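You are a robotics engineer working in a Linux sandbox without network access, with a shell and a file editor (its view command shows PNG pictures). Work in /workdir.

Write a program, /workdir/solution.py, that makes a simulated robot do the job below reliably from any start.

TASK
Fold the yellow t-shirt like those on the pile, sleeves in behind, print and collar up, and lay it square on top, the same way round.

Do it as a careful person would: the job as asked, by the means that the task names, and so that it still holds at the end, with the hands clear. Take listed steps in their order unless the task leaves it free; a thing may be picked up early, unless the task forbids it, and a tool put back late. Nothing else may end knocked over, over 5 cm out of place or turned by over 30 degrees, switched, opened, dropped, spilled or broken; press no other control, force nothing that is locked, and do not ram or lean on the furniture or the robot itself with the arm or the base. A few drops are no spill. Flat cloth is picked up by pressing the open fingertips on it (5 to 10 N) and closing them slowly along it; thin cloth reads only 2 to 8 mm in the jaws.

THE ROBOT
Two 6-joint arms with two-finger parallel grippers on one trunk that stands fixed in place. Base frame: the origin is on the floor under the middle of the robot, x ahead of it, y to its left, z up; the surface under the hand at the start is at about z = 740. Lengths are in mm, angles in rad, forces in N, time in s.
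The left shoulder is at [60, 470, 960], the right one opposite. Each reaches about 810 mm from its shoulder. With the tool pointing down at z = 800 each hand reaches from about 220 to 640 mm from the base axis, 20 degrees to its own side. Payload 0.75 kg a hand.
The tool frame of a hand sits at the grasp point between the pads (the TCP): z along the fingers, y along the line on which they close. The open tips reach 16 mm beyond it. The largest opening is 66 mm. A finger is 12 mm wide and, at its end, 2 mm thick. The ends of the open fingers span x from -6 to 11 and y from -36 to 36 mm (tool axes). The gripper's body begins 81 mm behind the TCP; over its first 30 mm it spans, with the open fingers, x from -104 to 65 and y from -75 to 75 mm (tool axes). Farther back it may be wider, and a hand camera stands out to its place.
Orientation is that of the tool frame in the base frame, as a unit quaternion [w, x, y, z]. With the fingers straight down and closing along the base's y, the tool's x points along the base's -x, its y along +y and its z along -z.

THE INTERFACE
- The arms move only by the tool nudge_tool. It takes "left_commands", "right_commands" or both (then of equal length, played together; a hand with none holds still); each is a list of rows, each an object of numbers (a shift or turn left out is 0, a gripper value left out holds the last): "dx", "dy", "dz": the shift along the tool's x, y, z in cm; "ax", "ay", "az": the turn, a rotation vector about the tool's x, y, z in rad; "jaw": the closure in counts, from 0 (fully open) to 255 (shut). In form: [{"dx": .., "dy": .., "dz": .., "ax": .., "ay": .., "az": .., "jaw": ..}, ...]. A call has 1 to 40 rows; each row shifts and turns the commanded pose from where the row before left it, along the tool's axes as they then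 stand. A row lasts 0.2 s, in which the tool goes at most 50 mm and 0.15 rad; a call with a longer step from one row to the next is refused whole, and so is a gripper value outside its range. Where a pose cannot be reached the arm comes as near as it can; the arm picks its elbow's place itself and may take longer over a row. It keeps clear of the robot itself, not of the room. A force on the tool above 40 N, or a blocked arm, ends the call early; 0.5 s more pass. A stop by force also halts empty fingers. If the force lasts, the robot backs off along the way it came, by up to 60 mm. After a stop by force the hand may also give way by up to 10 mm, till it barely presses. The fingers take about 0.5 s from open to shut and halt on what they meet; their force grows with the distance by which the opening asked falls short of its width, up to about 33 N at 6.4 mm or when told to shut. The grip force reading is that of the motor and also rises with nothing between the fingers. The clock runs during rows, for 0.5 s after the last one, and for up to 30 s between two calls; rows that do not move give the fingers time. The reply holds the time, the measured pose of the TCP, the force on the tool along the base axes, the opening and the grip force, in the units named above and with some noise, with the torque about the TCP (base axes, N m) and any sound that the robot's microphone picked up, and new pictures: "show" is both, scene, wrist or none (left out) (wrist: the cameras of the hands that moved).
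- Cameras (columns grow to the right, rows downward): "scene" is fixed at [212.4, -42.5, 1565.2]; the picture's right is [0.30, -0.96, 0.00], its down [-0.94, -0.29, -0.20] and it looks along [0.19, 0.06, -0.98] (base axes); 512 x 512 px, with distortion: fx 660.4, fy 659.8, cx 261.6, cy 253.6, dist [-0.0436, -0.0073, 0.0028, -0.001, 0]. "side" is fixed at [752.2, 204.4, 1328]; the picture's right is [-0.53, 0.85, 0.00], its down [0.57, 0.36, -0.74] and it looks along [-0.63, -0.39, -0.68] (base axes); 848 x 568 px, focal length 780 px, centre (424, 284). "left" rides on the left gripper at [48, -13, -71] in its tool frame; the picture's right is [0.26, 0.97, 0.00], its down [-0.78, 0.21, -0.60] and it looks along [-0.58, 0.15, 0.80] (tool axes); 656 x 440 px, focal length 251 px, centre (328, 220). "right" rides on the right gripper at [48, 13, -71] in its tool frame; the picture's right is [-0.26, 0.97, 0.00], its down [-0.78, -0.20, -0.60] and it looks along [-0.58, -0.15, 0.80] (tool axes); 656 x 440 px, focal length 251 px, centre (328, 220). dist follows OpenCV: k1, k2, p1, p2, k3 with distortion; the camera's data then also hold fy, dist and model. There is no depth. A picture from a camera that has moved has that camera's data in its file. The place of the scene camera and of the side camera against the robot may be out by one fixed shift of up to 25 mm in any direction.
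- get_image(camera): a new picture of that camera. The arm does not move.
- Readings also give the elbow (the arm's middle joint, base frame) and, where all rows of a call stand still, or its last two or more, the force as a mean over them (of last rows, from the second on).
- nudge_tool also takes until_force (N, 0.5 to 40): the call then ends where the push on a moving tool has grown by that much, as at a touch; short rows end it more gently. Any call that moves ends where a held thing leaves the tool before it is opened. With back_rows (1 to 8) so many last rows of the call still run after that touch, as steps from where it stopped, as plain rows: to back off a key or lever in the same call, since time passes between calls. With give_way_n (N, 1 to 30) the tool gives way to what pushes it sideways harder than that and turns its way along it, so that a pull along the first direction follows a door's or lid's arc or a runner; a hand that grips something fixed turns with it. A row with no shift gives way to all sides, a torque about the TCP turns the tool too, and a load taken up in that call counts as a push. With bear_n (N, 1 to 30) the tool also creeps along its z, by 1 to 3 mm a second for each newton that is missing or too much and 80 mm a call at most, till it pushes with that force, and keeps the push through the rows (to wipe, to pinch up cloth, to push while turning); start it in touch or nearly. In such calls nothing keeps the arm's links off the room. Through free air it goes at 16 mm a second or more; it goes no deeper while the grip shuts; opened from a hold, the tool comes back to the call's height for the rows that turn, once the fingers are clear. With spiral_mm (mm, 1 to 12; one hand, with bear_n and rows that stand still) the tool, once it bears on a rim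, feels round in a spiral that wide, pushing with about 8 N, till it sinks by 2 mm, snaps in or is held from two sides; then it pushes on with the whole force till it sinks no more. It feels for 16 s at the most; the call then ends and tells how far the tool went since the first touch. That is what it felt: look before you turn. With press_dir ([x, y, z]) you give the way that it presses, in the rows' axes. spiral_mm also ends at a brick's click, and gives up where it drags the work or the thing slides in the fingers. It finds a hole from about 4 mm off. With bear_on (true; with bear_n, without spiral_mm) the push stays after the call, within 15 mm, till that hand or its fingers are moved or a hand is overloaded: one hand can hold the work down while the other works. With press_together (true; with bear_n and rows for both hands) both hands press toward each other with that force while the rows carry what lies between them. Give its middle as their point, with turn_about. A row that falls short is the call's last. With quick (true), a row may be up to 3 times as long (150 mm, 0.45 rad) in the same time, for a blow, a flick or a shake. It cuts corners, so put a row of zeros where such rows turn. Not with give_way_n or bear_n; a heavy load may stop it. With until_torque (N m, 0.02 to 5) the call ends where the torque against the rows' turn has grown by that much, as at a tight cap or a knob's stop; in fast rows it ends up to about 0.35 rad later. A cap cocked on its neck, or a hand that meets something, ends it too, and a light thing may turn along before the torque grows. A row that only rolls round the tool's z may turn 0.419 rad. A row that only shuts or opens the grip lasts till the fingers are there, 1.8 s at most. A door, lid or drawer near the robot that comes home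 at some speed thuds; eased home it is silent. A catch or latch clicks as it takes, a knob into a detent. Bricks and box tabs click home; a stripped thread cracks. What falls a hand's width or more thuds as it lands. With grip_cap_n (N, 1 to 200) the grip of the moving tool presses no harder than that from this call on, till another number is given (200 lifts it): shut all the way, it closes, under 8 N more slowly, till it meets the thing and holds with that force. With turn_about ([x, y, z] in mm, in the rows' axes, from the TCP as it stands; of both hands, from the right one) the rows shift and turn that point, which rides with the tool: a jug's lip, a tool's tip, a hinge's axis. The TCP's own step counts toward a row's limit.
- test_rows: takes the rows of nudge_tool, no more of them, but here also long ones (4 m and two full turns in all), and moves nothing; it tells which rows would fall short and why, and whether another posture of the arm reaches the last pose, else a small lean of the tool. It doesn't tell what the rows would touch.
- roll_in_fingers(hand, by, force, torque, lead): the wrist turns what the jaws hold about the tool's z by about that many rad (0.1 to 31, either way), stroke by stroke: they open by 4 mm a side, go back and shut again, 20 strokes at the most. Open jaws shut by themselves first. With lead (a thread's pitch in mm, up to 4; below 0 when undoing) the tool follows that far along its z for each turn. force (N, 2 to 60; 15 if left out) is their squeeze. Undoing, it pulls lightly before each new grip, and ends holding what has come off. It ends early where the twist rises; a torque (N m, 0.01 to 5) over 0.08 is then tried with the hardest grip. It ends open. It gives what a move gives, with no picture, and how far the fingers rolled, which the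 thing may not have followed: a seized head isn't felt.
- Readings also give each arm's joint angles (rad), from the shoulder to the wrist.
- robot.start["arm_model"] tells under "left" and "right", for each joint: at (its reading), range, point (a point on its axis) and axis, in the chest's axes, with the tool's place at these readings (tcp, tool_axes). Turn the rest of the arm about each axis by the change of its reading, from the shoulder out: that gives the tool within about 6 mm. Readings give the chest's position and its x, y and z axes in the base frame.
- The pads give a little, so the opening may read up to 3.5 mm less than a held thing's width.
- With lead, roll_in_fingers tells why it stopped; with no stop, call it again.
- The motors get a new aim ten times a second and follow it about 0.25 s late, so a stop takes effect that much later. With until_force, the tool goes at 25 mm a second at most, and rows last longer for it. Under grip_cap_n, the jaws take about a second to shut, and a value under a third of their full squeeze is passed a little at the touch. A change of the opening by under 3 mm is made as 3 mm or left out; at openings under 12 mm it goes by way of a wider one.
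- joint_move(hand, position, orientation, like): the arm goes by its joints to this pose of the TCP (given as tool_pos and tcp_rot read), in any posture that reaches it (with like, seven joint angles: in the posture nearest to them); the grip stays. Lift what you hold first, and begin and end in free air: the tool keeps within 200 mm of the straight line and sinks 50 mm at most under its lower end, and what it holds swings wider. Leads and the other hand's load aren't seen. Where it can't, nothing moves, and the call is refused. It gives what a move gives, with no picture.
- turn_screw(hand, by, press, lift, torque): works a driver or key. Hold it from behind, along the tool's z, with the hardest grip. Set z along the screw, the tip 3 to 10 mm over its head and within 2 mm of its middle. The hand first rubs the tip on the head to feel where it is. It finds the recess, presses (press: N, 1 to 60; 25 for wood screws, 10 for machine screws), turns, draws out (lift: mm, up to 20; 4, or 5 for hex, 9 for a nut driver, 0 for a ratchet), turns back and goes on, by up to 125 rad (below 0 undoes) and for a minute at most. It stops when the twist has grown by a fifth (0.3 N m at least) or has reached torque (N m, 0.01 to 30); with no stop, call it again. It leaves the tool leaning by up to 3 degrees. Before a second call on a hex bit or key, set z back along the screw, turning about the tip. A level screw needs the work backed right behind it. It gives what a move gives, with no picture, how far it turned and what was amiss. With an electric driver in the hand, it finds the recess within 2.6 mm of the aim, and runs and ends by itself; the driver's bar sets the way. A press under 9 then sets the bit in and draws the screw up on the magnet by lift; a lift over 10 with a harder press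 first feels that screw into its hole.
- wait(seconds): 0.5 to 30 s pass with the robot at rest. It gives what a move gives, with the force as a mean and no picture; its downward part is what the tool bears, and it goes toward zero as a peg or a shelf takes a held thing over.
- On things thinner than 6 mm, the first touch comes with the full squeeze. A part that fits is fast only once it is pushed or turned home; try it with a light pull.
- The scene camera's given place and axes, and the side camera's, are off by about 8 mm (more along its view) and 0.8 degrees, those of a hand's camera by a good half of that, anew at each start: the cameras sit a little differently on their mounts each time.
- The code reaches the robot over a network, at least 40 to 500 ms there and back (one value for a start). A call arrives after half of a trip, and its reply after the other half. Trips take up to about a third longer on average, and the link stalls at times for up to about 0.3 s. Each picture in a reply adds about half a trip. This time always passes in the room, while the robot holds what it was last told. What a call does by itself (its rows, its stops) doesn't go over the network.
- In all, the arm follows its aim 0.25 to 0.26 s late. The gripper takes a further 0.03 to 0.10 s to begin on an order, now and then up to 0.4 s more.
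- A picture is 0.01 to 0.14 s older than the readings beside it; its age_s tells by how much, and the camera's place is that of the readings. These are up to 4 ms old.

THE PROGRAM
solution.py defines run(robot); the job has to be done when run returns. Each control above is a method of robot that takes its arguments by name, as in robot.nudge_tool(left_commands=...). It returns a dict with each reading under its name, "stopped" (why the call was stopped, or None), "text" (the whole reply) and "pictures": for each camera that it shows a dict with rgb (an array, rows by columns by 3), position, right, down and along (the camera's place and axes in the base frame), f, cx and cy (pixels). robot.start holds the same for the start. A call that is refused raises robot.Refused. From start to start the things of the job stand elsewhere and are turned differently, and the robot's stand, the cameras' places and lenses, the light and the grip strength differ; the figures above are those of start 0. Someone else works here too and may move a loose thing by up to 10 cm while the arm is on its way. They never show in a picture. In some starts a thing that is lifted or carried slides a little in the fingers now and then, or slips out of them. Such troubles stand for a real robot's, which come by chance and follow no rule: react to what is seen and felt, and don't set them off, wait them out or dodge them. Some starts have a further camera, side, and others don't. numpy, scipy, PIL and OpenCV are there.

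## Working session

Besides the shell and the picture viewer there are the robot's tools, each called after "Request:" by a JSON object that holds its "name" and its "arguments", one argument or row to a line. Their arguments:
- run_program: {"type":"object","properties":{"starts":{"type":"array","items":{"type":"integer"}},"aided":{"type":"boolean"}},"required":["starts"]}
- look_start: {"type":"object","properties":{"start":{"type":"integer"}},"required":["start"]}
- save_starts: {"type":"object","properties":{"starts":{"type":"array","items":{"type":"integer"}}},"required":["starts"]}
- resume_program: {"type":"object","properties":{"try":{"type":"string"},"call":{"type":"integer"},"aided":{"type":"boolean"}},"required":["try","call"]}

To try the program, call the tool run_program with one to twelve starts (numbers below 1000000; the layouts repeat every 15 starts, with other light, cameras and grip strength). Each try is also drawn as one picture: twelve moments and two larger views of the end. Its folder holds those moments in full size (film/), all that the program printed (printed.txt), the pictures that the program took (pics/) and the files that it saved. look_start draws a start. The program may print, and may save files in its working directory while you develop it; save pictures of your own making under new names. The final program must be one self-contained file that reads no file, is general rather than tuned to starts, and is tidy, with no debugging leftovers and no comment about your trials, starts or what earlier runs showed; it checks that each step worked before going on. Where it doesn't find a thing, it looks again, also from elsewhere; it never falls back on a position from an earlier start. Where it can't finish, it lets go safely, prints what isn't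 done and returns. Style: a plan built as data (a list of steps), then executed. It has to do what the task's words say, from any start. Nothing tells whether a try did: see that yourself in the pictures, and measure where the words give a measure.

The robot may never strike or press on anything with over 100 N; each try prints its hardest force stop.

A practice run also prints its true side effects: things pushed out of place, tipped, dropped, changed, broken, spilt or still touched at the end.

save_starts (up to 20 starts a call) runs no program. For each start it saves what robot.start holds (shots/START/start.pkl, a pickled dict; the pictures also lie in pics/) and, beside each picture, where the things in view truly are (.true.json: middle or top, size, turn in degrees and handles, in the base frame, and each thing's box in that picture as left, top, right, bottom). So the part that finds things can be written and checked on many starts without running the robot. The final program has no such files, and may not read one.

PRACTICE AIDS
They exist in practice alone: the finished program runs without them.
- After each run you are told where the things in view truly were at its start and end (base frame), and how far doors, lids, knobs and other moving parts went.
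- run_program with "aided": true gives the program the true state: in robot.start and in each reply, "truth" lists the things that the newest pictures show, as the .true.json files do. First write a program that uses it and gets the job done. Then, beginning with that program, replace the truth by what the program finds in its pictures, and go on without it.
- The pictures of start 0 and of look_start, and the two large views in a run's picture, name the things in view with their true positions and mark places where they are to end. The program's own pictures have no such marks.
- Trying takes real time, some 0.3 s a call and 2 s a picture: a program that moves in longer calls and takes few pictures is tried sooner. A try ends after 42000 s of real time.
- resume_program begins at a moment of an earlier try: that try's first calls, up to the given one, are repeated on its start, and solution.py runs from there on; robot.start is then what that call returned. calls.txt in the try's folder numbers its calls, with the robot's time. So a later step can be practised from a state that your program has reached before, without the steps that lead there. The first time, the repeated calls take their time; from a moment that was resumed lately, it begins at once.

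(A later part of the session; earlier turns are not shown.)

```bash
cd /workdir; cat src/a_geometry.py src/b_vision.py
```

```text
"""Fold the t-shirt that lies print down on the table and lay it on the pile.

Lengths are in mm and angles in degrees, in the robot's base frame. A hand's pose is the
array [x, y, z, yaw, tx, ty]: the point between the fingertips, the turn about the vertical
(the jaws close across it), and the way and angle by which the fingers point off the vertical.
"""
from collections import Counter, namedtuple

import cv2
import numpy as np
from scipy.optimize import least_squares
from scipy.spatial.transform import Rotation

HANDS = ("left", "right")
SIDE = {"left": 1, "right": -1}
UP = np.array([0.0, 0.0, 1.0])

TABLE = 740.0
CLOTH = TABLE + 2.5                 # top of the flat shirt
BEAM_FACE, BEAM_TOP = 175.0, 833.0  # the beam that carries the arms
TIP = 16.0                          # the fingertips beyond the TCP
WRIST = 216.0                       # the wrist's centre behind the fingertips
REACH = 575.0                       # the wrist's centre from the shoulder, at the most
NEAREST = 174.0                     # an upright hand from its shoulder's axis, at the least
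OPEN = 66.0
HULL = np.array([(x, y, z) for x in (-104, 65) for y in (-75, 75) for z in (-97, -130)]
                + [(x, y, -55) for x in (-20, 20) for y in (-70, 70)], float)


class Trouble(Exception):
    """A step cannot be brought to its end."""


# ---------------------------------------------------------------- geometry

def unit(angle):
    return np.array([np.cos(np.radians(angle)), np.sin(np.radians(angle))])


def heading(vector):
    return np.degrees(np.arctan2(vector[1], vector[0]))


def wrap(angle, period=360):
    return (angle + period / 2) % period - period / 2


def turn(vector):
    """Rotation matrix of a rotation vector in degrees."""
    return Rotation.from_rotvec(np.radians(vector)).as_matrix()


def pose(xy, z, yaw, tilt=(0, 0)):
    return np.array([xy[0], xy[1], z, yaw, tilt[0], tilt[1]], float)


def shifted(hand_pose, xy=(0, 0), z=0, tilt=(0, 0)):
    return hand_pose + pose(xy, z, 0, tilt)


def axes_of(hand_pose):
    _, _, _, yaw, tx, ty = hand_pose
    return turn([ty, -tx, 0]) @ turn([0, 0, yaw]) @ np.diag([-1.0, 1.0, -1.0])


def mirrored(half):
    """A whole outline from its left half, which ends on the middle line."""
    return np.array(half + [(u, -v) for u, v in half[-2::-1]], float)


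def middle_of(polygon):
    return np.array([polygon[:, 0].max() / 2, 0])


def signed_distance(points, polygon):
    edges = np.roll(polygon, -1, 0) - polygon
    offsets = points[:, None] - polygon
    along = np.clip((offsets * edges).sum(-1) / (edges ** 2).sum(-1), 0, 1)
    gaps = ((offsets - along[..., None] * edges) ** 2).sum(-1)
    k, i = gaps.argmin(1), np.arange(len(points))
    side = edges[k, 0] * offsets[i, k, 1] - edges[k, 1] * offsets[i, k, 0]
    return np.sqrt(gaps[i, k]) * np.where(side < 0, -1, 1)


def softened(errors, scale):
    """Residuals that stop growing beyond scale, so that stray points count little."""
    return errors / np.sqrt(scale ** 2 + errors ** 2)


def fitted_line(x, y):
    """Slope and offset of the line through the points, the farthest fifth left out."""
    line = np.polyfit(x, y, 1)
    for _ in range(3):
        gaps = np.abs(np.polyval(line, x) - y)
        kept = gaps <= np.percentile(gaps, 80)
        line = np.polyfit(x[kept], y[kept], 1)
    return line


class Frame:
    """Place and turn of a garment: u runs toward its collar, v to the left of that."""

    def __init__(self, origin, yaw):
        self.origin, self.yaw = np.array(origin[:2], float), float(yaw)
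        self.axes = np.array([unit(yaw), unit(yaw + 90)])

    @staticmethod
    def placing(uv, xy, yaw):
        return Frame(np.asarray(xy) - Frame((0, 0), yaw).world(uv), yaw)

    def world(self, uv):
        return self.origin + np.asarray(uv, float) @ self.axes

    def local(self, xy):
        return (np.asarray(xy)[..., :2] - self.origin) @ self.axes.T

    def moved(self, pivot, change):
        return Frame.placing(pivot, self.world(pivot) + change[:2], self.yaw + change[2])


class Box(namedtuple("Box", "frame length width flare")):
    """A folded garment, from the middle of the end opposite its collar. It is wider by flare at
    the collar than at that end."""

    def polygon(self):
        near, far = (self.width - self.flare) / 2, (self.width + self.flare) / 2
        return mirrored([(0, near), (self.length - 22, far), (self.length, 53), (self.length - 14, 0)])

    def middle(self):
        return self.frame.world((self.length / 2, 0))


# The flat t-shirt, from the middle of its hem.
HEM_CORNER, ARMPIT, CUFF_LOW, CUFF_HIGH = np.array([(0, 166.5), (264.5, 167), (249, 204), (342.5, 263.5)])
SHIRT = mirrored([HEM_CORNER, ARMPIT, CUFF_LOW, CUFF_HIGH, (378.5, 207.5), (406, 157.5),
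                  (443.5, 67.5), (455.5, 53.5), (443, 28), (440, 0)])
MIDDLE = middle_of(SHIRT)
STRIP = Box(None, 448, 185, 0)   # about its size with the sides folded in
PACKET = Box(None, 222, 184, 0)  # and when it is all folded


# ---------------------------------------------------------------- arms

class Arm:
    """One arm's kinematics, with the offsets by which its joints differ from their readings."""

    JOINTS = [0, 1, 3, 4, 5, 6]

    def __init__(self, name, start):
        model, chest = start["arm_model"][name], np.array(start["chest position"])
        self.name = name
        self.points = np.array(model["point"])[self.JOINTS] + chest
        self.axes = np.array(model["axis"])[self.JOINTS]
        self.axes /= np.linalg.norm(self.axes, axis=1)[:, None]
        self.zero = np.array(model["at"])[self.JOINTS]
        self.tcp = np.array(model["tcp"]) + chest
        self.tool = Rotation.from_matrix(np.array(model["tool_axes"]).T).as_matrix()
        self.shoulder = self.points[1]
        self.offsets = np.zeros(6)
        self.read(start)
        self.command = self.joints

    def read(self, reply):
        self.joints = np.array(reply[self.name + "_joint angles"])[self.JOINTS]
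        self.opening = reply[self.name + "_opening"]
        self.push = reply[self.name + "_wrist_force"][2]

    def forward(self, joints):
        """The TCP, the tool's axes, and a point on each joint's axis with that axis."""
        rotation, shift, points, axes = np.eye(3), np.zeros(3), [], []
        steps = Rotation.from_rotvec(self.axes * (joints - self.zero)[:, None]).as_matrix()
        for point, axis, step in zip(self.points, self.axes, steps):
            points.append(rotation @ point + shift)
            axes.append(rotation @ axis)
            rotation = rotation @ step
            shift = points[-1] - rotation @ point
        return rotation @ self.tcp + shift, rotation @ self.tool, np.array(points), np.array(axes)

    def joints_for(self, hand_pose, near):
        """The joint readings, close to near, at which the hand truly has this pose."""
        wanted = axes_of(hand_pose)
        target, joints = hand_pose[:3] - TIP * wanted[:, 2], near + self.offsets
        for _ in range(20):
            tcp, tool, points, axes = self.forward(joints)
            error = np.r_[target - tcp, 300 * Rotation.from_matrix(wanted @ tool.T).as_rotvec()]
            if np.abs(error).max() < 0.02:
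                break
            jacobian = np.c_[np.cross(axes, tcp - points), 300 * axes].T
            joints = joints + np.linalg.solve(jacobian.T @ jacobian + 100 * np.eye(6), jacobian.T @ error)
        return joints - self.offsets

    def pose_at(self, joints):
        tcp, tool = self.forward(joints + self.offsets)[:2]
        tip, fingers = tcp + TIP * tool[:, 2], tool[:, 2]
        tilt = np.degrees(np.arccos(np.clip(-fingers[2], -1, 1))) * unit(heading(fingers))
        yaw = heading(turn([-tilt[1], tilt[0], 0]) @ -tool[:, 0])
        return pose(tip, tip[2], self.yaw_near(tip, yaw, 360), tilt)

    def actual(self):
        return self.pose_at(self.joints)

    def aim(self):
        return self.pose_at(self.command)

    def sink_aim(self, z):
        """Note that the aim has crept along the fingers to this height."""
        aim = self.aim()
        fingers = axes_of(aim)[:, 2]
        aim[:3] += fingers * (z - aim[2]) / fingers[2]
        self.command = self.joints_for(aim, self.command)

    def outward(self, xy):
        return heading(xy[:2] - self.shoulder[:2])

    def yaw_near(self, xy, yaw, period=180):
        """The equivalent yaw that rolls the wrist least."""
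        return self.outward(xy) + wrap(yaw - self.outward(xy), period)

    def shortfall(self, hand_pose):
        """By how much the pose is out of reach or too near the beam."""
        tool = axes_of(hand_pose)
        hull = hand_pose[:3] + HULL @ tool.T
        beam = np.minimum(BEAM_FACE + 18 - hull[:, 0], BEAM_TOP + 18 - hull[:, 2]).max()
        return max(np.linalg.norm(hand_pose[:3] - WRIST * tool[:, 2] - self.shoulder) - REACH, beam, 0)

    def eased(self, hand_pose, ways=None):
        """The pose, tilted as little as need be along one of the ways to be within reach and clear."""
        if not self.shortfall(hand_pose):
            return hand_pose
        options = [(angle, shifted(hand_pose, tilt=angle * unit(way)))
                   for angle in range(0, 47, 2) for way in ways or (self.outward(hand_pose), 180)]
        return min(options, key=lambda option: 0.6 * option[0] + self.shortfall(option[1]))[1]

    def eased_path(self, path, ways=None):
        """The same for a path, with the added tilt spread over its rows."""
        added = [self.eased(hand_pose, ways) - hand_pose for hand_pose in path]
        around = [slice(max(k - 2, 0), k + 3) for k in range(len(path))]
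        widened = [max(added[rows], key=np.linalg.norm) for rows in around]
        return [hand_pose + np.mean(widened[rows], 0) for hand_pose, rows in zip(path, around)]

    def balls(self):
        """Spheres (centre, radius) that cover the arm as it stands."""
        tcp, tool, points, _ = self.forward(self.joints + self.offsets)
        chain = [points[1], points[2], points[4], tcp - 110 * tool[:, 2]]
        links = [(a + (b - a) * t, 65) for a, b in zip(chain, chain[1:]) for t in np.linspace(0, 1, 6)]
        return links + [(tcp + tool @ (-20, 0, -105), 120), (tcp + tool @ (0, 0, -30), 65)]


# ---------------------------------------------------------------- seeing

# What the open fingers hide from the left hand's camera, in focal lengths from its centre.
FINGERS = [np.array([(-1.4, -0.40), (-0.22, -0.40), (-0.21, -0.12), (-0.72, 0.9), (-1.4, 0.9)]),
           np.array([(0.23, -0.08), (0.29, -0.21), (0.45, -0.21), (1.4, 0.22), (1.4, 0.9), (0.40, 0.9)])]

Patch = namedtuple("Patch", "middle area")
Pile = namedtuple("Pile", "box top patch")  # the top shirt's outline, its height and its print


def cloth_masks(rgb):
    """Where a picture shows yellow cloth, and where it shows the purple print."""
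    red, green, blue = cv2.split(cv2.GaussianBlur(rgb.astype(np.float32), (0, 0), 0.8))
    strength = np.minimum(red, 1.25 * green) - blue
    hue = (strength > np.maximum(0.3 * red, 30)) & (green > 0.58 * red) & (green < 1.2 * red)
    window = np.ones((7, 7), np.uint8)
    inside = cv2.erode(hue.astype(np.uint8), window) > 0
    yellow = inside | (hue & (strength > 0.5 * cv2.dilate(strength, window)))
    purple = (blue - green > np.maximum(0.3 * blue, 30)) & (red > green)
    return yellow.astype(np.uint8), purple.astype(np.uint8)


def borders(mask, unknown):
    """Points (column, row) on the outer borders of a mask, away from where it is unknown."""
    barred = cv2.dilate(unknown.astype(np.uint8), np.ones((7, 7), np.uint8),
                        borderType=cv2.BORDER_CONSTANT, borderValue=1)
    found = [np.zeros((0, 2))]
    for contour in cv2.findContours(mask.astype(np.uint8), cv2.RETR_EXTERNAL, cv2.CHAIN_APPROX_NONE)[0]:
        ring = contour[:, 0]
        if len(ring) > 60:
            along = np.roll(ring, -3, 0) - np.roll(ring, 3, 0)
            out = np.c_[-along[:, 1], along[:, 0]] / (np.linalg.norm(along, axis=1)[:, None] + 1e-9)
            smooth = sum(np.roll(ring, k, 0) for k in range(-2, 3)) / 5 + 0.5 * out
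            found.append(smooth[barred[ring[:, 1], ring[:, 0]] == 0])
    return np.vstack(found)


class View:
    """A picture, with its camera's place put right by the arm's offsets and the mount's."""

    def __init__(self, name, picture, arms, mount):
        self.name, self.mount, self.rgb = name, mount, picture["rgb"]
        self.arm = arms.get(name)
        self.joints = self.arm.joints if self.arm else None
        self.position = np.array(picture["position"], float)
        self.axes = np.array([picture["right"], picture["down"], picture["along"]], float).T
        self.focal = np.array([picture["f"], picture.get("fy", picture["f"])], float)
        self.centre = np.array([picture["cx"], picture["cy"]], float)
        self.lens = np.array(picture.get("dist", np.zeros(5)), float)
        self.yellow, self.purple = cloth_masks(self.rgb)
        self.hidden = np.zeros(self.yellow.shape, np.uint8)
        if self.arm:
            for finger in FINGERS:
                corners = finger * (SIDE[name], 1) * self.focal + self.centre
                cv2.fillPoly(self.hidden, [corners.astype(np.int32)], 1)
        for other in arms.values():
            if other is not self.arm:
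                self.hide(other.balls())

    def hide(self, balls):
        position, axes = self.placed()
        for centre, radius in balls:
            x, y, depth = (centre - position) @ axes
            if depth > radius and np.hypot(x, y) < 2 * depth:
                column, row = (np.array([x, y]) / depth * self.focal + self.centre).astype(int)
                size = self.focal[0] * radius * np.linalg.norm([x, y, depth]) / depth ** 2
                cv2.circle(self.hidden, (int(column), int(row)), int(size), 1, -1)

    def placed(self):
        position, axes = self.position, self.axes
        if self.arm:
            read_tcp, read_tool = self.arm.forward(self.joints)[:2]
            tcp, tool = self.arm.forward(self.joints + self.arm.offsets)[:2]
            position, axes = tcp + tool @ read_tool.T @ (position - read_tcp), tool @ read_tool.T @ axes
        return position + axes @ self.mount[:3], axes @ turn(self.mount[3:])

    def pixels(self, points):
        position, axes = self.placed()
        local = (points - position) @ axes
        x, y = np.moveaxis(local[..., :2] / np.maximum(local[..., 2:], 1), -1, 0)
        k1, k2, p1, p2, k3 = self.lens
        square = np.minimum(x * x + y * y, 1)
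        gain = 1 + square * (k1 + square * (k2 + square * k3))
        bent = np.stack([x * gain + 2 * p1 * x * y + p2 * (square + 2 * x * x),
                         y * gain + 2 * p2 * x * y + p1 * (square + 2 * y * y)], -1)
        return np.where(local[..., 2:] > 1, np.clip(bent * self.focal + self.centre, -9, 9999), -9)

    def rays(self, pixels):
        flat = ((pixels - self.centre) / self.focal).reshape(-1, 1, 2)
        return np.c_[cv2.undistortPoints(flat, np.eye(3), self.lens)[:, 0], np.ones(len(pixels))]

    def ground(self, rays, z):
        position, axes = self.placed()
        ways = rays @ axes.T
        return position[:2] + ways[:, :2] * ((z - position[2]) / np.minimum(ways[:, 2], -0.05))[:, None]

    def behind_beam(self, xy, z):
        """Whether the sight of these points passes through the beam or ends on its face."""
        position, x = self.placed()[0], xy[..., 0]
        share = min((BEAM_TOP - z) / max(position[2] - z, 1), 1)
        return np.minimum(x, x + (position[0] - x) * share) < BEAM_FACE + 8


class Map:
    """What several views show on a level plane around a place, steep views counting most."""

    def __init__(self, views, centre, radius, z=CLOTH, step=2.0, share=0.5, flattest=0.35):
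        self.centre, self.radius, self.step = np.asarray(centre[:2]), radius, step
        self.corner = self.centre - radius
        ticks = np.arange(0, 2 * radius, step)
        self.xy = self.corner + np.stack(np.meshgrid(ticks, ticks), -1)
        points = np.dstack([self.xy, np.full(self.xy.shape[:2], z)])
        sums = np.zeros(self.xy.shape[:2] + (3,))
        for view in views:
            layers = np.dstack([view.yellow | view.purple, view.purple, 1 - view.hidden]).astype(np.float32)
            seen = cv2.remap(layers, view.pixels(points).astype(np.float32), None, cv2.INTER_LINEAR)
            sight = view.placed()[0] - points
            steep = sight[..., 2] / np.linalg.norm(sight, axis=-1)
            usable = (seen[..., 2] > 0.99) & (steep > flattest) & ~view.behind_beam(self.xy, z)
            sums += seen * (usable * steep ** 8)[..., None]
        self.known = sums[..., 2] > 0
        self.cloth = sums[..., 0] > share * sums[..., 2]
        self.purple = sums[..., 1] / np.maximum(sums[..., 2], 1e-9)

    def edge(self):
        return self.corner + self.step * borders(self.cloth, ~self.known)

    def filled(self, corners):
        """The share of a polygon that is cloth, as far as it is seen."""
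        inside = np.zeros(self.known.shape, np.uint8)
        cv2.fillPoly(inside, [np.round((corners - self.corner) / self.step).astype(np.int32)], 1)
        return (inside & self.cloth).sum() / max((inside & self.known).sum(), 1)

    def differs(self, views):
        """Whether newer views show cloth where the table was bare, or the other way round."""
        newer = Map(views, self.centre, self.radius, step=self.step, flattest=0.7)
        changed = (newer.cloth != self.cloth) & newer.known & self.known
        return cv2.erode(changed.astype(np.uint8), np.ones((int(30 / self.step),) * 2), borderValue=0).any()

    def search(self, polygon, yaws):
        """The frame in which the polygon, with bare table round it, matches best."""
        pivot = middle_of(polygon)
        votes = np.where(self.cloth, 1.0, -0.6).astype(np.float32) * self.known
        half = int(np.linalg.norm(polygon - pivot, axis=1).max() / self.step) + 10
        best = (-np.inf, None)
        for yaw in yaws:
            shape = np.zeros((2 * half + 1,) * 2, np.float32)
            corners = Frame.placing(pivot, (0, 0), yaw).world(polygon) / self.step + half
            cv2.fillPoly(shape, [np.round(corners).astype(np.int32)], 1)
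            kernel = 2 * shape - cv2.dilate(shape, np.ones((2 * int(16 / self.step) + 1,) * 2))
            _, score, _, (column, row) = cv2.minMaxLoc(cv2.filter2D(votes, -1, kernel, borderType=cv2.BORDER_CONSTANT))
            if score > best[0]:
                best = (score, Frame.placing(pivot, self.xy[row, column], yaw))
        return best[1]

    def fit(self, polygon, frame, pivot, where=None):
        """The frame near this one that lays the polygon on the cloth's edge, and how much of the
        edge then lies on it. where(uv) picks the part of the edge that counts."""
        points, change = self.edge(), np.zeros(3)
        for scale in (12, 5, 2):
            local = frame.moved(pivot, change).local(points)
            used = points[(np.abs(signed_distance(local, polygon)) < 40) & (where(local) if where else True)]
            if len(used) * self.step < 50:
                return frame, 0.0

            def gaps(x):
                return signed_distance(frame.moved(pivot, x).local(used), polygon)

            change = least_squares(lambda x: np.r_[softened(gaps(x), scale), x / (30, 30, 8)], change).x
        return frame.moved(pivot, change), np.mean(np.abs(gaps(change)) < 10)

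    def box(self, size, frame):
        """The folded garment of about this size near the frame, or None if it is not seen."""
        points, length, width = self.edge(), size.length, size.width
        for slack in (45, 25):
            u, v = frame.local(points).T
            along, across = (u > 15) & (u < length - 55), np.abs(v) < width / 2 - 15
            parts = [along & (np.abs(v - side * width / 2) < slack) for side in (1, -1)]
            parts += [across & (np.abs(u - end) < slack) for end in (0, length - 10)]
            if min(map(np.count_nonzero, parts)) * self.step < 40:
                return None
            left, right = (fitted_line(u[part], v[part]) for part in parts[:2])
            near, far = np.median(u[parts[2]]), np.percentile(u[parts[3]], 94)
            middle, spread = (left + right) / 2, left - right
            frame = Frame(frame.world((near, np.polyval(middle, near))), frame.yaw + np.degrees(middle[0]))
            length, width = far - near, np.polyval(spread, (near + far) / 2)
        return Box(frame, length, width, spread[0] * length)

    def print_patch(self):
        """The largest purple patch, or None."""
        count, _, stats, middles = cv2.connectedComponentsWithStats((self.purple > 0.5).astype(np.uint8))
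        areas = stats[1:, cv2.CC_STAT_AREA] * self.step ** 2
        if count < 2 or areas.max() < 500:
            return None
        return Patch(self.corner + self.step * middles[1 + areas.argmax()], areas.max())


def pile_in(views, near):
    """The pile whose print is near this place, or None. Its height is that at which the views
    agree about the print, and its collar lies at the end farther from the print."""
    def sharpness(z):
        purple = Map(views, near, 110, z).purple
        return (purple ** 2).sum() / (purple.sum() + 1)

    top = max(range(765, 865, 3), key=sharpness)
    patch = Map(views, near, 150, top).print_patch()
    if patch is None:
        return None
    found = Map(views, near, 230, top - 8, share=0.85)
    frame = found.search(PACKET.polygon(), range(0, 180, 3))
    if frame.local(patch.middle)[0] > PACKET.length / 2:
        frame = Frame(frame.world((PACKET.length, 0)), frame.yaw + 180)
    box = found.box(PACKET, Frame(frame.origin, wrap(frame.yaw)))
    return box and Pile(box, top, patch)


def calibrate(views, arms, mounts, frame):
    """Fit the joints' offsets, the cameras' mounts and the shirt's frame to its outline in all
    the views. Gives the frame and the share of the outline's points that agree."""
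    rays = []
    for view in views:
        pixels = borders(view.yellow, view.hidden)
        rays.append(view.rays(pixels[::len(pixels) // 120 + 1]) if len(pixels) else np.zeros((0, 3)))
    spread = np.r_[40, 40, 5, [1.2, 1.2, 1.2, 3, 2, 2] * 2,
                   np.ravel([[4.5] * 3 + [0.4] * 3 if name in arms else [14] * 3 + [0.7] * 3 for name in mounts])]

    def apply(x):
        for arm, offsets in zip(arms.values(), x[3:15].reshape(2, 6)):
            arm.offsets = np.radians(offsets)
        for mount, values in zip(mounts.values(), x[15:].reshape(-1, 6)):
            mount[:] = values
        return frame.moved(MIDDLE, x[:3])

    def gaps(x, chosen):
        shirt = apply(x)
        return signed_distance(shirt.local(np.vstack([v.ground(r, CLOTH) for v, r in zip(views, chosen)])), SHIRT)

    x = np.zeros(len(spread))
    for scale in (25, 10, 4, 2):
        shirt, chosen = apply(x), []
        for view, ray in zip(views, rays):
            xy = view.ground(ray, CLOTH)
            near = np.abs(signed_distance(shirt.local(xy), SHIRT)) < 20 + 2 * scale
            chosen.append(ray[near & ~view.behind_beam(xy, CLOTH)])
        x = least_squares(lambda x: np.r_[0.6 * softened(gaps(x, chosen), scale), x / spread], x,
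                          x_scale=spread, ftol=1e-3, max_nfev=15).x
    agreeing = np.mean(np.abs(gaps(x, chosen)) < 4)
    return apply(x), agreeing
```

```bash
cd /workdir; cat dev/harness.py dev/over.py dev/v33.py; ls dev runs; cat dev/v31.py
```

```text
# ======== dev harness
import pickle, time, traceback
np.set_printoptions(precision=1,suppress=True,linewidth=220)
LOG=open('log.txt','w')
def log(*a): print(*a,file=LOG,flush=True)
LAYOUT={(450,47):0,(427,-38):1,(441,-34):2,(462,154):3,(470,106):4,(414,-38):5,(427,-68):6,(436,70):7,(439,106):8,(429,23):9,(447,139):10,(459,93):11,(437,91):12,(431,71):13,(462,153):14}
def layout(robot):
    c=np.array(robot.start['truth'][0]['centre'][:2]); return LAYOUT[min(LAYOUT,key=lambda k:np.linalg.norm(c-k))]
class Spy:
    def __init__(s,robot): s.r=robot; s.start=robot.start; s.Refused=robot.Refused; s.calls=0; s.truth=robot.start.get('truth'); s.last=robot.start; s.n=0
    def __getattr__(s,k):
        def f(**kw):
            s.calls+=1; r=getattr(s.r,k)(**kw)
            if r.get('truth'): s.truth=r['truth']
            if k!='get_image': s.last=r
            return r
        return f
_play=Body.play
def play(self,paths,openings=None,**o):
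    who=[f.name for f in traceback.extract_stack()[-5:-1] if f.name not in('<dictcomp>','run')]
    try: _play(self,paths,openings,**o)
    except Trouble as e: log('   !!',e); print('!!',who[-3:],str(e)[:90]); raise
    finally:
        l=self.robot.last
        if 'travel' not in who or max(np.abs(self.actual(h)-self.aim(h))[:3].max() for h in paths)>14 and who[-1]=='hold':
            log(f"#{self.robot.calls} t={l['time_s']:.0f} w={time.time()%10000:.0f}",'>'.join(who[-3:]),' | '.join(f"{h[0]} {self.actual(h)} e{(self.actual(h)-self.aim(h))[:3]} Fz{l[h+'_wrist_force'][2]} o{l[h+'_opening']}" for h in paths))
Body.play=play
def save(b,tag,rgb):
    b.robot.n+=1; cv2.imwrite(f's{b.robot.n:02d}_{tag}.jpg',rgb[:,:,::-1],[1,92])
def snap(b,tag,*cams):
    for c in cams:
        if c in b.mounts: save(b,tag+'_'+c,b.view(c).rgb)
def mosaic(views,centre,r,z=CLOTH,step=1.0):
    t=np.arange(r,-r,-step); Y,X=np.meshgrid(centre[1]+t,centre[0]+t); P=np.dstack([X,Y,np.full_like(X,z)]); best=np.zeros(X.shape); out=np.zeros(X.shape+(3,),np.uint8)
    for v in views:
        px=v.pixels(P).astype(np.float32); ok=cv2.remap((1-v.hidden).astype(np.float32),px,None,1)>.99; d=v.placed()[0]-P
        w=ok*(d[...,2]/np.linalg.norm(d,axis=-1))*(2 if v.name=='scene' else 1); k=w>best; out[k]=cv2.remap(v.rgb,px,None,1)[k]; best=np.maximum(best,w)
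    return out
def show(b,tag,views,centre,r=330,polys=(),z=CLOTH,m=None):
    im=mosaic(views,centre,r,z); f=lambda xy:np.round(np.c_[centre[1]+r-xy[:,1],centre[0]+r-xy[:,0]]).astype(np.int32)
    for p in polys: cv2.polylines(im,[f(np.array(p))],True,(0,255,255),1)
    if m is not None:
        for x,y in f(m.edge())[::2]: cv2.circle(im,(int(x),int(y)),0,(255,0,0),-1)
    save(b,tag,im)
def dump(b,tag,views,**extra):
    vs=[]
    for v in views:
        d=dict(v.__dict__); d['rgb']=cv2.imencode('.jpg',v.rgb,[1,95])[1]; d['hidden']=cv2.imencode('.png',v.hidden)[1]; d['arm']=None; del d['yellow'],d['purple']; vs.append(d)
    pickle.dump(dict(views=vs,arms={h:dict(a.__dict__) for h,a in b.arms.items()},mounts=b.mounts,calls=b.robot.calls,truth=b.robot.truth,**extra),open(tag+'.pkl','wb'))
def tlog(b,tag,F=None):
    t=[t for t in b.robot.truth or [] if t['name']=='yellow t-shirt']
    if t:
        t=t[0]; P=np.array(t['own_corners']+[t['neck']]) if 'own_corners' in t else None
        log('TRUTH',tag,'calls',b.robot.calls,{k:v for k,v in t.items() if k not in('name','own_corners','corners','neck')},None if P is None else (np.c_[F.local(P),P[:,2]] if F else P).round().tolist())
def pano(b,tag,pile,top,h=300):
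    R='right'; arm=b.arms[R]; c=pile.middle(); vs=[]
    for t in (-18,-2,14,30):
        p=pose((0,0),0,90,t*unit(90)); p[:3]=np.r_[c,top+h]-axes_of(p)@np.array([48,13,-71-TIP]); b.travel({R:arm.eased(p)}); vs.append(b.view(R))
    show(b,tag,vs,c,180,[pile.frame.world(pile.polygon())],z=top+12); return vs
# ======== overlay: logs and pictures round the real job
_attempt=attempt; TAGS=dict(zip([s.what for s in PLAN],'cal pile turned foldA slid foldB back half pile2 end neat'.split())); V={}
def attempt(job,step):
    tag=TAGS[step.what]; job.tag=tag; b=job.body; log('STEP',tag)
    ok=None
    try: ok=_attempt(job,step)
    finally:
        if tag in('end','neat') and ok is not None and (ok or tag=='neat'):
            pile,top=job.pile.box,job.pile.top; views=pano(b,tag,pile,top); dump(b,tag,job.pviews,box=(pile.frame.origin,pile.frame.yaw,*pile[1:]),top=top); tlog(b,tag,pile.frame); ptruth(b)
            if tag=='neat':
                if 'after' in globals(): after(job)
                b.travel({'right':b.arms['right'].eased(pose(pile.middle()+(30,235),top+60,-90,12*unit(-90)))},clear=900); save(b,'low',b.view('right').rgb[::-1,::-1])
    log('CHECK',tag,ok,job.frame and (job.middle().round(1),round(job.frame.yaw,1)),job.box and np.array(job.box[1:]))
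    if tag.startswith('pile'): log('pile',job.pile.box.middle(),round(job.pile.box.frame.yaw,1),np.array(job.pile.box[1:]),job.pile.top,job.pile.patch); ptruth(b)
    elif tag not in('cal','end','neat'):
        show(b,tag,job.views,job.middle(),330 if not job.box else 260,[job.frame.world(job.outline)],m=job.map); tlog(b,tag,job.frame)
        if not ok or tag=='half': dump(b,tag+('' if ok else '_bad'),job.views,frame=(job.frame.origin,job.frame.yaw))
    return ok
def ptruth(b): log('PILETRUTH',[(t['centre'],t.get('yaw')) for t in b.robot.truth or [] if t['name'].startswith('folded')])
def wrapm(cls,name,before=None,after=None):
    f=getattr(cls,name)
    def g(self,*a,**k):
        if before: before(self,*a,**k)
        r=f(self,*a,**k)
        if after: after(self,r,*a,**k)
        return r
    setattr(cls,name,g)
wrapm(Job,'mapped',lambda j,views:setattr(j,'views',views))
wrapm(Job,'aimed',None,lambda j,r,g,*a:log(j.tag,'local',r.edge-g.edge,round(r.inward-g.inward,1)))
wrapm(Map,'differs',None,lambda m,r,v:r and (log('DIFFERS',len(v)),print('differs',len(v))))
wrapm(Map,'fit',None,lambda m,r,*a:m.step>1 and log('  fit',round(r[1],2)))
wrapm(Map,'box',None,lambda m,r,*a:log('  box',r and np.array(r[1:])))
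wrapm(Map,'print_patch',None,lambda m,r:log('  patch',r))
wrapm(Job,'lying_out',None,lambda j,r,f,s:log('  out',s,{h:f.local(p) for h,p in r.items()}))
JOB=[]
def _letgo(b,sw):
    j=JOB[0]
    if j.tag=='end': tlog(b,'F2',j.pile.box.frame)
wrapm(Body,'let_go',_letgo)
_pile_in=pile_in
def pile_in(views,near):
    JOB[0].pviews=views; r=_pile_in(views,near); log('  pile_in',r and (r.box.middle(),round(r.box.frame.yaw,1),r.top)); return r
wrapm(Job,'__init__',None,lambda j,r,robot:JOB.append(j))
_run=run
def run(robot):
    k=layout(robot); V.update(VARIANTS.get(k,VARIANTS.get(17-k,{}))); log(k,V); setup(V); _run(Spy(robot))
_follow=Body.follow
def follow(b,ways,*a,**k):
    s=V.get('slip')
    if s and s[0]==JOB[0].tag and 'bear_n' not in k and s[1] in ways:
        del V['slip']; _follow(b,{h:w[:s[2]] for h,w in ways.items()},*a,**k); b.hold([s[1]],[25,25,25,0,0,0]); log('INJECTED'); raise Stopped('injected')
    _follow(b,ways,*a,**k)
Body.follow=follow
wrapm(Map,'filled',None,lambda m,r,*a:log('  filled',round(r,2)))
VARIANTS={}
def setup(v):
    global GOES
def _st(j,r,*a):
    box,top,_=j.pile; pano(j.body,'mid',box,top); tlog(j.body,'mid',box.frame)
wrapm(Job,'brush',None,lambda j,r:(pano(j.body,'brushed',j.pile.box,j.pile.top),tlog(j.body,'brushed',j.pile.box.frame)))
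wrapm(Job,'stretch',None,lambda j,r,places:places is TO_FOLD and _st(j,r))
PLAN[-1]=PLAN[-1]._replace(check=lambda j:(log('NEAT?',Job.is_neat(j),j.print_shown()),True)[1])
dev:
air.py
cal.py
common.py
cor.py
dumped.py
e1.py
e10.py
e11.py
e12.py
e13.py
e2.py
e3.py
e4.py
e5.py
e6.py
e7.py
e8.py
e9.py
fake.py
fe.py
fem.py
fem2.py
fin.py
fit1.py
fit2.py
fit3.py
fit4.py
grip.py
halfstat.py
harness.py
k1.py
k2.py
lib0.py
lib1.py
mkres.py
mks.py
mont.py
n1.py
n2.py
near.py
off.py
over.py
r.sh
row.py
seq.py
sheet.py
util.py
v16.py
v18.py
v27.py
v31.py
v32.py
v33.py
x1.py
x2.py
x3.py

runs:
002_start0
003_start0
003_start7
003_start9
004_start0
004_start10
004_start11
004_start12
004_start13
004_start14
004_start3
004_start4
004_start7
004_start8
005_start0
005_start11
005_start12
005_start13
005_start4
005_start7
005_start8
005_start9
006_start0
006_start1
006_start10
006_start11
006_start12
006_start14
006_start2
006_start3
006_start4
006_start8
006_start9
007_start0
007_start10
007_start4
007_start5
007_start6
007_start9
008_start0
008_start1
008_start10
008_start11
008_start14
008_start2
008_start3
008_start4
008_start5
008_start6
008_start8
008_start9
009_start1
009_start2
009_start6
010_start1
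010_start2
010_start6
011_start5
012_start0
012_start1
012_start10
012_start11
012_start14
012_start2
012_start3
012_start4
012_start5
012_start6
012_start8
012_start9
013_start0
013_start1
013_start10
013_start11
013_start14
013_start2
013_start3
013_start4
013_start5
013_start6
013_start8
013_start9
014_start0
014_start1
014_start10
014_start11
014_start14
014_start2
014_start3
014_start4
014_start5
014_start6
014_start8
014_start9
015_start4
016_start10
016_start11
016_start12
016_start13
016_start14
016_start3
016_start4
016_start5
016_start6
016_start7
016_start8
016_start9
017_start5
018_start105
018_start106
018_start107
018_start108
018_start109
018_start111
018_start112
018_start114
018_start115
018_start116
018_start117
018_start119
019_start108
020_start108
021_start108
022_start108
023_start108
024_start108
025_start108
026_start108
027_start210
027_start211
027_start212
027_start213
027_start214
027_start215
027_start216
027_start217
027_start219
027_start221
027_start222
027_start223
028_start221
029_start216
030_start216
031_start300
031_start301
031_start302
031_start304
031_start305
031_start306
031_start307
031_start308
031_start309
031_start310
031_start311
031_start312
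032_start315
032_start316
032_start317
032_start318
032_start319
032_start321
032_start322
032_start323
032_start325
032_start326
032_start327
032_start328
033_start330
033_start331
033_start332
033_start334
033_start335
033_start336
033_start337
033_start339
033_start340
033_start341
033_start342
033_start344
VARIANTS={k:dict(op=40 if i%2 else 32,beyond=30 if i%4<2 else 20) for i,k in enumerate([0,1,2,4,5,6,7,8,9,10,11,12,13,3])}
def setup(v):
    global BEYOND,HEM_OPENING
    BEYOND,HEM_OPENING=v.get('beyond',30),v.get('op',32)
```

```bash
cd /workdir; ls runs/031_start300 | head -50; grep -n "aside" -r runs/031_start300/*.py src_v1 | head; cat dev/fin.py dev/sheet.py dev/n1.py dev/cor.py
```

```text
calls.txt
end.pkl
film
film.png
half.pkl
log.txt
neat.pkl
pics
printed.txt
s01_turned.jpg
s02_foldA.jpg
s03_slid.jpg
s04_foldB.jpg
s05_back.jpg
s06_half.jpg
s07_end.jpg
s08_neat.jpg
s09_low.jpg
solution.py
runs/031_start300/solution.py:1084:        bite, aside = packet.frame.local(start)
runs/031_start300/solution.py:1095:            return [eased(pose(box.frame.world((place + distance - min(room, 0), AIM_OFF[1] - aside)), top + 4 + height, yaw))
"""fin.py run tags: truth in the pile's frame"""
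import re,sys,glob
for d in sorted(glob.glob(f'/workdir/runs/{sys.argv[1]}_start*'),key=lambda d:int(d.split('start')[-1])):
    L=open(d+'/log.txt').read().split('\n'); o=[]
    for t in sys.argv[2].split(','):
        l=[l for l in L if l.startswith(f'TRUTH {t} ')]
        if l: l=l[-1]; P=eval(l[l.index('} [[')+2:]); f=lambda p:'%d,%d,%d'%tuple(p); o.append(f"{t} {re.search(r'top_z.: (\d+)',l)[1]} h {f(P[0])} {f(P[1])} n {f(P[4])}")
    print(d.split('start')[-1],' | '.join(o))
"""sheet.py run 'tag:crop,...' starts -> rows=tags, cols=starts"""
import sys,glob,cv2,numpy as np
def get(run,s,tag,w,crop=None):
    f=sorted(glob.glob(f'/workdir/runs/{run}_start{s}/s*_{tag}.jpg'))
    im=cv2.imread(f[-1]) if f else None
    if im is None: return None
    if crop: H,W=im.shape[:2]; im=im[int(crop[1]*H):int(crop[3]*H),int(crop[0]*W):int(crop[2]*W)]
    im=cv2.resize(im,(w,int(w*im.shape[0]/im.shape[1])),interpolation=cv2.INTER_AREA); cv2.putText(im,f'{s}:{tag}',(3,13),0,.45,(255,255,255),1); return im
CROP={'foldA':(.1,.05,.9,.75),'foldB':(.03,.25,.97,.75),'back':(.25,.03,.75,.97),'half':(.24,.22,.76,.78),'turned':(.1,.05,.9,.95),'end':(.08,.08,.92,.92),'end2':(.08,.08,.92,.92),'neat':(.08,.08,.92,.92),'mid':(.08,.08,.92,.92),'brushed':(.08,.08,.92,.92)}
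run,tags,n,w=sys.argv[1],sys.argv[2].split(','),int(sys.argv[3]),int(sys.argv[4]); starts=sys.argv[5:] or sorted((d.split('start')[-1] for d in glob.glob(f'/workdir/runs/{run}_start*')),key=int)
rows=[]
for tag in tags:
    crop=CROP.get(tag)
    if ':' in tag: tag,*crop=tag.split(':'); crop=list(map(float,crop))
    ims=[get(run,s,tag,w,crop) for s in starts]; ok=[i for i in ims if i is not None]; h=max(i.shape[0] for i in ok)
    ims=[np.zeros((h,w,3),np.uint8) if i is None else np.pad(i,((0,h-i.shape[0]),(0,0),(0,0))) for i in ims]
    while len(ims)%n: ims.append(ims[0]*0)
    rows+=[np.hstack(ims[k:k+n]) for k in range(0,len(ims),n)]
cv2.imwrite('/workdir/tmp/m.png',np.vstack(rows))
import sys,glob,pickle,re
exec(''.join(open('/workdir/src/'+f).read() for f in ['a_geometry.py','b_vision.py','c_body.py','d_job.py']))
np.set_printoptions(precision=1,suppress=True,linewidth=220)
def load(f):
    x=pickle.load(open(f,'rb')); arms={}
    for h,a in x['arms'].items(): m=arms[h]=Arm.__new__(Arm); m.__dict__.update(a)
    vs=[]
    for d in x['views']:
        v=View.__new__(View); v.__dict__.update(d); v.rgb=cv2.imdecode(d['rgb'],1); v.hidden=cv2.imdecode(d['hidden'],0); v.arm=arms.get(v.name); v.yellow,v.purple=cloth_masks(v.rgb); vs.append(v)
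    return vs
nums=lambda s:list(map(float,re.findall(r'-?\d+\.?\d*',s.replace('float64','').replace('pile2',''))))
def cases(run,tags):
  for tag in tags:
    for d in sorted(glob.glob(f'/workdir/runs/{run}_start*')):
        try: vs=load(d+f'/{tag}.pkl')
        except FileNotFoundError: continue
        p=nums([l for l in open(d+'/log.txt') if l.startswith('pile ')][-1])
        yield d.split('start')[-1]+' '+tag,vs,Pile(Box(Frame.placing((p[3]/2,0),p[:2],p[2]),*p[3:6]),p[6],Patch(np.array(p[7:9]),p[9]))
if __name__=='__main__':
  for name,vs,old in cases(sys.argv[1],sys.argv[2].split(',')):
    new=pile_in(vs,old.patch.middle); F=old.box.frame
    if not new: print(name,None); continue
    e=F.local(Map(vs,old.box.middle(),200,new.top-15,share=.85).edge())
    g=signed_distance(e,old.box.polygon()); k=np.abs(g)<70
    print(name,'dz',new.top-old.top,'area %.2f'%(new.patch.area/old.patch.area),'print',F.local(new.patch.middle)-F.local(old.patch.middle),'box',F.local(new.box.middle())-F.local(old.box.middle()),'%.0f'%wrap(new.box.frame.yaw-F.yaw),np.array(new.box[1:])-old.box[1:],'gap',np.percentile(g[k],[1,50,99]))
"""cor.py run tag: the true outline corners of the shirt against those of the pile's top shirt"""
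import sys,glob,pickle,numpy as np
for d in sorted(glob.glob(f'/workdir/runs/{sys.argv[1]}_start*')):
  o=''
  for tag in sys.argv[2].split(','):
    try: T=pickle.load(open(d+f'/{tag}.pkl','rb'))['truth']
    except FileNotFoundError: continue
    s=[t for t in T if t['name']=='yellow t-shirt'][0]; p=max((t for t in T if t['name'].startswith('folded')),key=lambda t:t['centre'][2]); a=np.radians(p['yaw']+90)
    C=np.array(s['corners']); L=(C[:,:2]-p['centre'][:2])@np.array([[np.cos(a),-np.sin(a)],[np.sin(a),np.cos(a)]]); k=np.lexsort((L[:,1]<0,L[:,0]>0))
    o+=f" | {tag} {s['top_z']:.0f} "+' '.join('%+d,%+d,%d'%(*(np.abs(L[i])-(114.5,94.5)),C[i,2]) for i in k)
  print(d.split('start')[-1],o)
```

```bash
cd /workdir; sed -n 1072,1150p runs/031_start300/solution.py; grep -n "AIM_OFF" runs/031_start300/solution.py; python3 dev/cor.py 031 end,neat; python3 dev/cor.py 033 end,neat
```

```text
                break
        return self.pile

    def lay_on_pile(self):
        """The right hand lifts the shirt by its fold, turns it round and lays it down print up."""
        body, arm = self.body, self.body.arms["right"]
        self.observe(self.seen_as_it_was)
        self.make_room()
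        packet = self.box
        fold = Grip(packet.frame.world((0, -6)), packet.frame.yaw, 6, OPEN, 10, -90, scoop=24)
        self.grab({"right": fold}, CLOTH + 6.5, at_corner=False)
        start = body.actual("right")
        bite, aside = packet.frame.local(start)
        hanging, held = packet.length - bite, Frame(start, packet.frame.yaw)
        yaw = start[3] + 180 + wrap(self.pile.box.frame.yaw - packet.frame.yaw)

        def eased(hand_pose):
            return arm.eased(hand_pose, (hand_pose[3] + 90, hand_pose[3] - 90))

        def laying_path():
            box, top, _ = self.pile
            place = (box.length - packet.length) / 2 + bite + AIM_OFF[0]
            room = np.linalg.norm(box.frame.world((place, 0)) - arm.shoulder[:2]) - NEAREST
            return [eased(pose(box.frame.world((place + distance - min(room, 0), AIM_OFF[1] - aside)), top + 4 + height, yaw))
                    for distance, height in laying_course(hanging, max(room, 0))], max(room, 0)

        lift = [eased(pose(held.world((u, v)), start[2] + height, start[3] + turned, dip * unit(held.yaw + turned)))
                for u, v, height, turned, dip in lifting_course(self.pile.top + hanging + 29 - start[2])]
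        body.carry({"right": lift[:4]}, step=18)
        body.carry({"right": lift[4:]}, step=20)
        hover = laying_path()[0][0]
        body.carry({"right": [pose((430, min(hover[1], -260)), hover[2], (lift[-1][3] + yaw) / 2)]}, step=18)
        self.pile = self.pile_below(hover)
        path, room = laying_path()
        body.carry({"right": path[:1] * 2}, step=18)
        body.carry({"right": path[1:]}, piece=4, step=25)
        body.let_go({"right": -min(35, room) * unit(self.pile.box.frame.yaw)})

    def is_on_pile(self):
        """Whether the pile has grown by a shirt with its print up."""
        grown = self.survey_pile([self.pile.patch.middle])
        if grown and grown.top > self.pile.top + 9:
            return True
        self.observe(self.seen_as_it_was)
        return False

    def on_pile(self, u, v, height):
        return np.r_[self.pile.box.frame.world((u, v)), self.pile.top + height]

    def smooth(self):
        """Brush back the corners of the fold, if they stand up, and draw the top smooth."""
        for side in (1, -1):
            self.body.brush("right", self.on_pile(95, -25 * side, 52), self.on_pile(15, 100 * side, 42))
        for u, v, way in STRETCHES:
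            self.body.stretch("right", self.on_pile(u, v, 21), self.pile.box.frame.yaw + way)

    def is_neat(self):
        """Whether the print shows whole, where that below it is, and the edges lie on those of the pile."""
        old, new = self.pile, self.survey_pile([self.pile.patch.middle])
        if not new or new.patch.area < 0.92 * old.patch.area:
            return False
        shift = np.abs(old.box.frame.axes @ (new.box.middle() - old.box.middle()))
        growth = np.abs([new.box.length - old.box.length, new.box.width - old.box.width])
        return max(*(shift + growth / 2), np.linalg.norm(new.patch.middle - old.patch.middle)) < NEAT


# ---------------------------------------------------------------- the plan

# Where the shirt's middle is slid to and how it is turned there, the spots on it that the hands
# press on, the point that it turns about, and the height of its top.
Place = namedtuple("Place", "middle yaw spots pivot top")
SIDE_ON = Place((510, 100), 90, {"right": (30, -100), "left": (355, 155)}, (210, -45), CLOTH)
NEARER = Place((326, 150), 90, {"right": (50, 60), "left": (400, 55)}, MIDDLE, CLOTH + 3.5)
HEM_FIRST = Place((508, 9), 1, {"right": (40, -50), "left": (365, 65)}, MIDDLE, CLOTH + 5.5)

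# Where a step's check fails, the plan is taken up again so many steps back.
Step = namedtuple("Step", "what act check args back", defaults=((), 0))
PLAN = [
    Step("find the shirt", Job.find_shirt, Job.shirt_is_found),
783:AIM_OFF = (18, 5)  # laying it down draws the shirt back and to the right, so it is aimed off by this much
1093:            place = (box.length - packet.length) / 2 + bite + AIM_OFF[0]
1095:            return [eased(pose(box.frame.world((place + distance - min(room, 0), AIM_OFF[1] - aside)), top + 4 + height, yaw))
300  | end 848 -17,-8,819 -25,+5,831 -19,-9,806 -11,-20,807 | neat 843 -14,-7,814 -22,+4,827 -25,+0,805 -10,-20,809
301  | end 850 -18,+3,830 -15,-11,827 -27,-2,804 -24,-12,807 | neat 843 -9,+3,832 -6,-9,826 -28,+0,805 -25,-6,811
302  | end 847 -23,-12,818 -28,+7,829 -14,-19,810 -1,-25,810 | neat 844 -21,-12,813 -25,+8,821 -22,-12,805 -5,-19,810
304  | end 857 -17,-9,837 -38,+8,827 -8,-26,812 -10,-20,806 | neat 843 -8,-6,825 -26,+10,819 -8,-20,807 -9,-18,806
305  | end 864 -5,-3,830 -37,-7,844 -14,-5,806 +1,-36,805 | neat 839 +0,-3,824 -24,+2,820 -21,+9,812 +3,-47,810
306  | end 850 -2,+1,840 -16,+5,824 -22,-1,806 -18,-22,818 | neat 842 +1,+0,837 -8,+7,820 -23,+3,809 -20,-15,818
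307  | end 846 -6,-11,828 -34,+13,825 -31,+0,802 -7,-34,807 | neat 844 -4,-11,825 -30,+13,821 -29,+3,801 -10,-20,805
308  | end 848 -8,-1,826 -28,+6,833 -16,-7,804 -18,-22,818 | neat 839 -7,-2,825 -21,+11,817 -18,-5,807 -24,-11,815
309  | end 846 -16,-7,829 -26,+2,836 -14,-15,816 -14,-13,811 | neat 842 -13,-7,825 -23,+4,829 -22,+0,817 -15,-12,810
310  | end 847 -17,-5,822 -25,+13,817 -30,+0,805 -15,-13,809 | neat 844 -16,-5,820 -21,+14,810 -30,+6,805 -22,+6,808
311  | end 845 -29,-9,815 -27,+10,825 -4,-19,823 -7,-8,809 | neat 844 -37,-2,814 -20,+13,815 -15,-9,800 -12,+8,811
312  | end 850 -11,-19,825 -34,+11,830 -33,-11,816 -10,-22,810 | neat 846 -5,-19,819 -30,+13,823 -43,+5,813 -12,-22,812
330  | end 851 -6,-7,827 -38,+1,822 -32,+26,775 +3,-53,809 | neat 835 +4,-6,817 -35,+3,814 -37,+28,767 -3,-54,818
331  | end 848 -8,-3,821 -27,+4,824 -26,-17,807 -17,-22,804 | neat 842 -1,-4,811 -8,+0,815 -43,-6,815 -23,-18,810
332  | end 864 -31,-3,843 -23,-8,828 -17,+2,817 -10,-16,807 | neat 834 -5,+4,825 -12,+0,822 -23,-1,814 -18,-13,821
334  | end 844 -14,-2,824 -36,+4,828 -18,+2,815 -11,-16,811 | neat 834 +0,-4,818 -25,+7,815 -28,+5,816 -12,-13,811
335  | end 862 -14,-4,824 -24,+4,825 -34,+14,810 +0,-28,808 | neat 840 +0,-1,817 -15,+8,807 -36,+9,815 -12,-15,811
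336  | end 848 -15,+0,827 -16,+2,830 -15,-17,815 -17,-17,809 | neat 839 -10,+5,820 -5,+4,807 -26,-21,823 -33,+1,810
337  | end 854 -16,-5,817 -39,+5,830 -26,-25,813 -13,-20,803 | neat 834 -7,-8,820 -13,+3,810 -25,-22,817 -19,-6,806
339  | end 850 -22,+0,822 -17,-10,832 -14,-27,804 -17,-11,803 | neat 841 -15,+0,812 -7,-7,805 -18,-23,811 -20,-5,810
340  | end 859 -33,-2,830 -30,+2,829 -10,-15,807 -21,-5,808 | neat 841 -19,-6,822 +0,+0,816 -10,-11,808 -32,+4,803
341  | end 847 -28,+2,828 -23,+4,830 +0,-20,807 -19,-17,825 | neat 836 -10,+1,820 -10,+5,813 -1,-18,809 -15,-24,815
342  | end 855 -43,-4,823 -27,+0,832 +5,-27,798 -16,-2,809 | neat 842 -31,-5,824 -12,+5,813 +4,-27,796 -16,-3,810
344  | end 857 -8,-11,831 -20,+13,826 -25,-26,814 -25,+9,819 | neat 837 +2,-14,824 -4,+15,815 -31,-28,826 -27,+5,808
```

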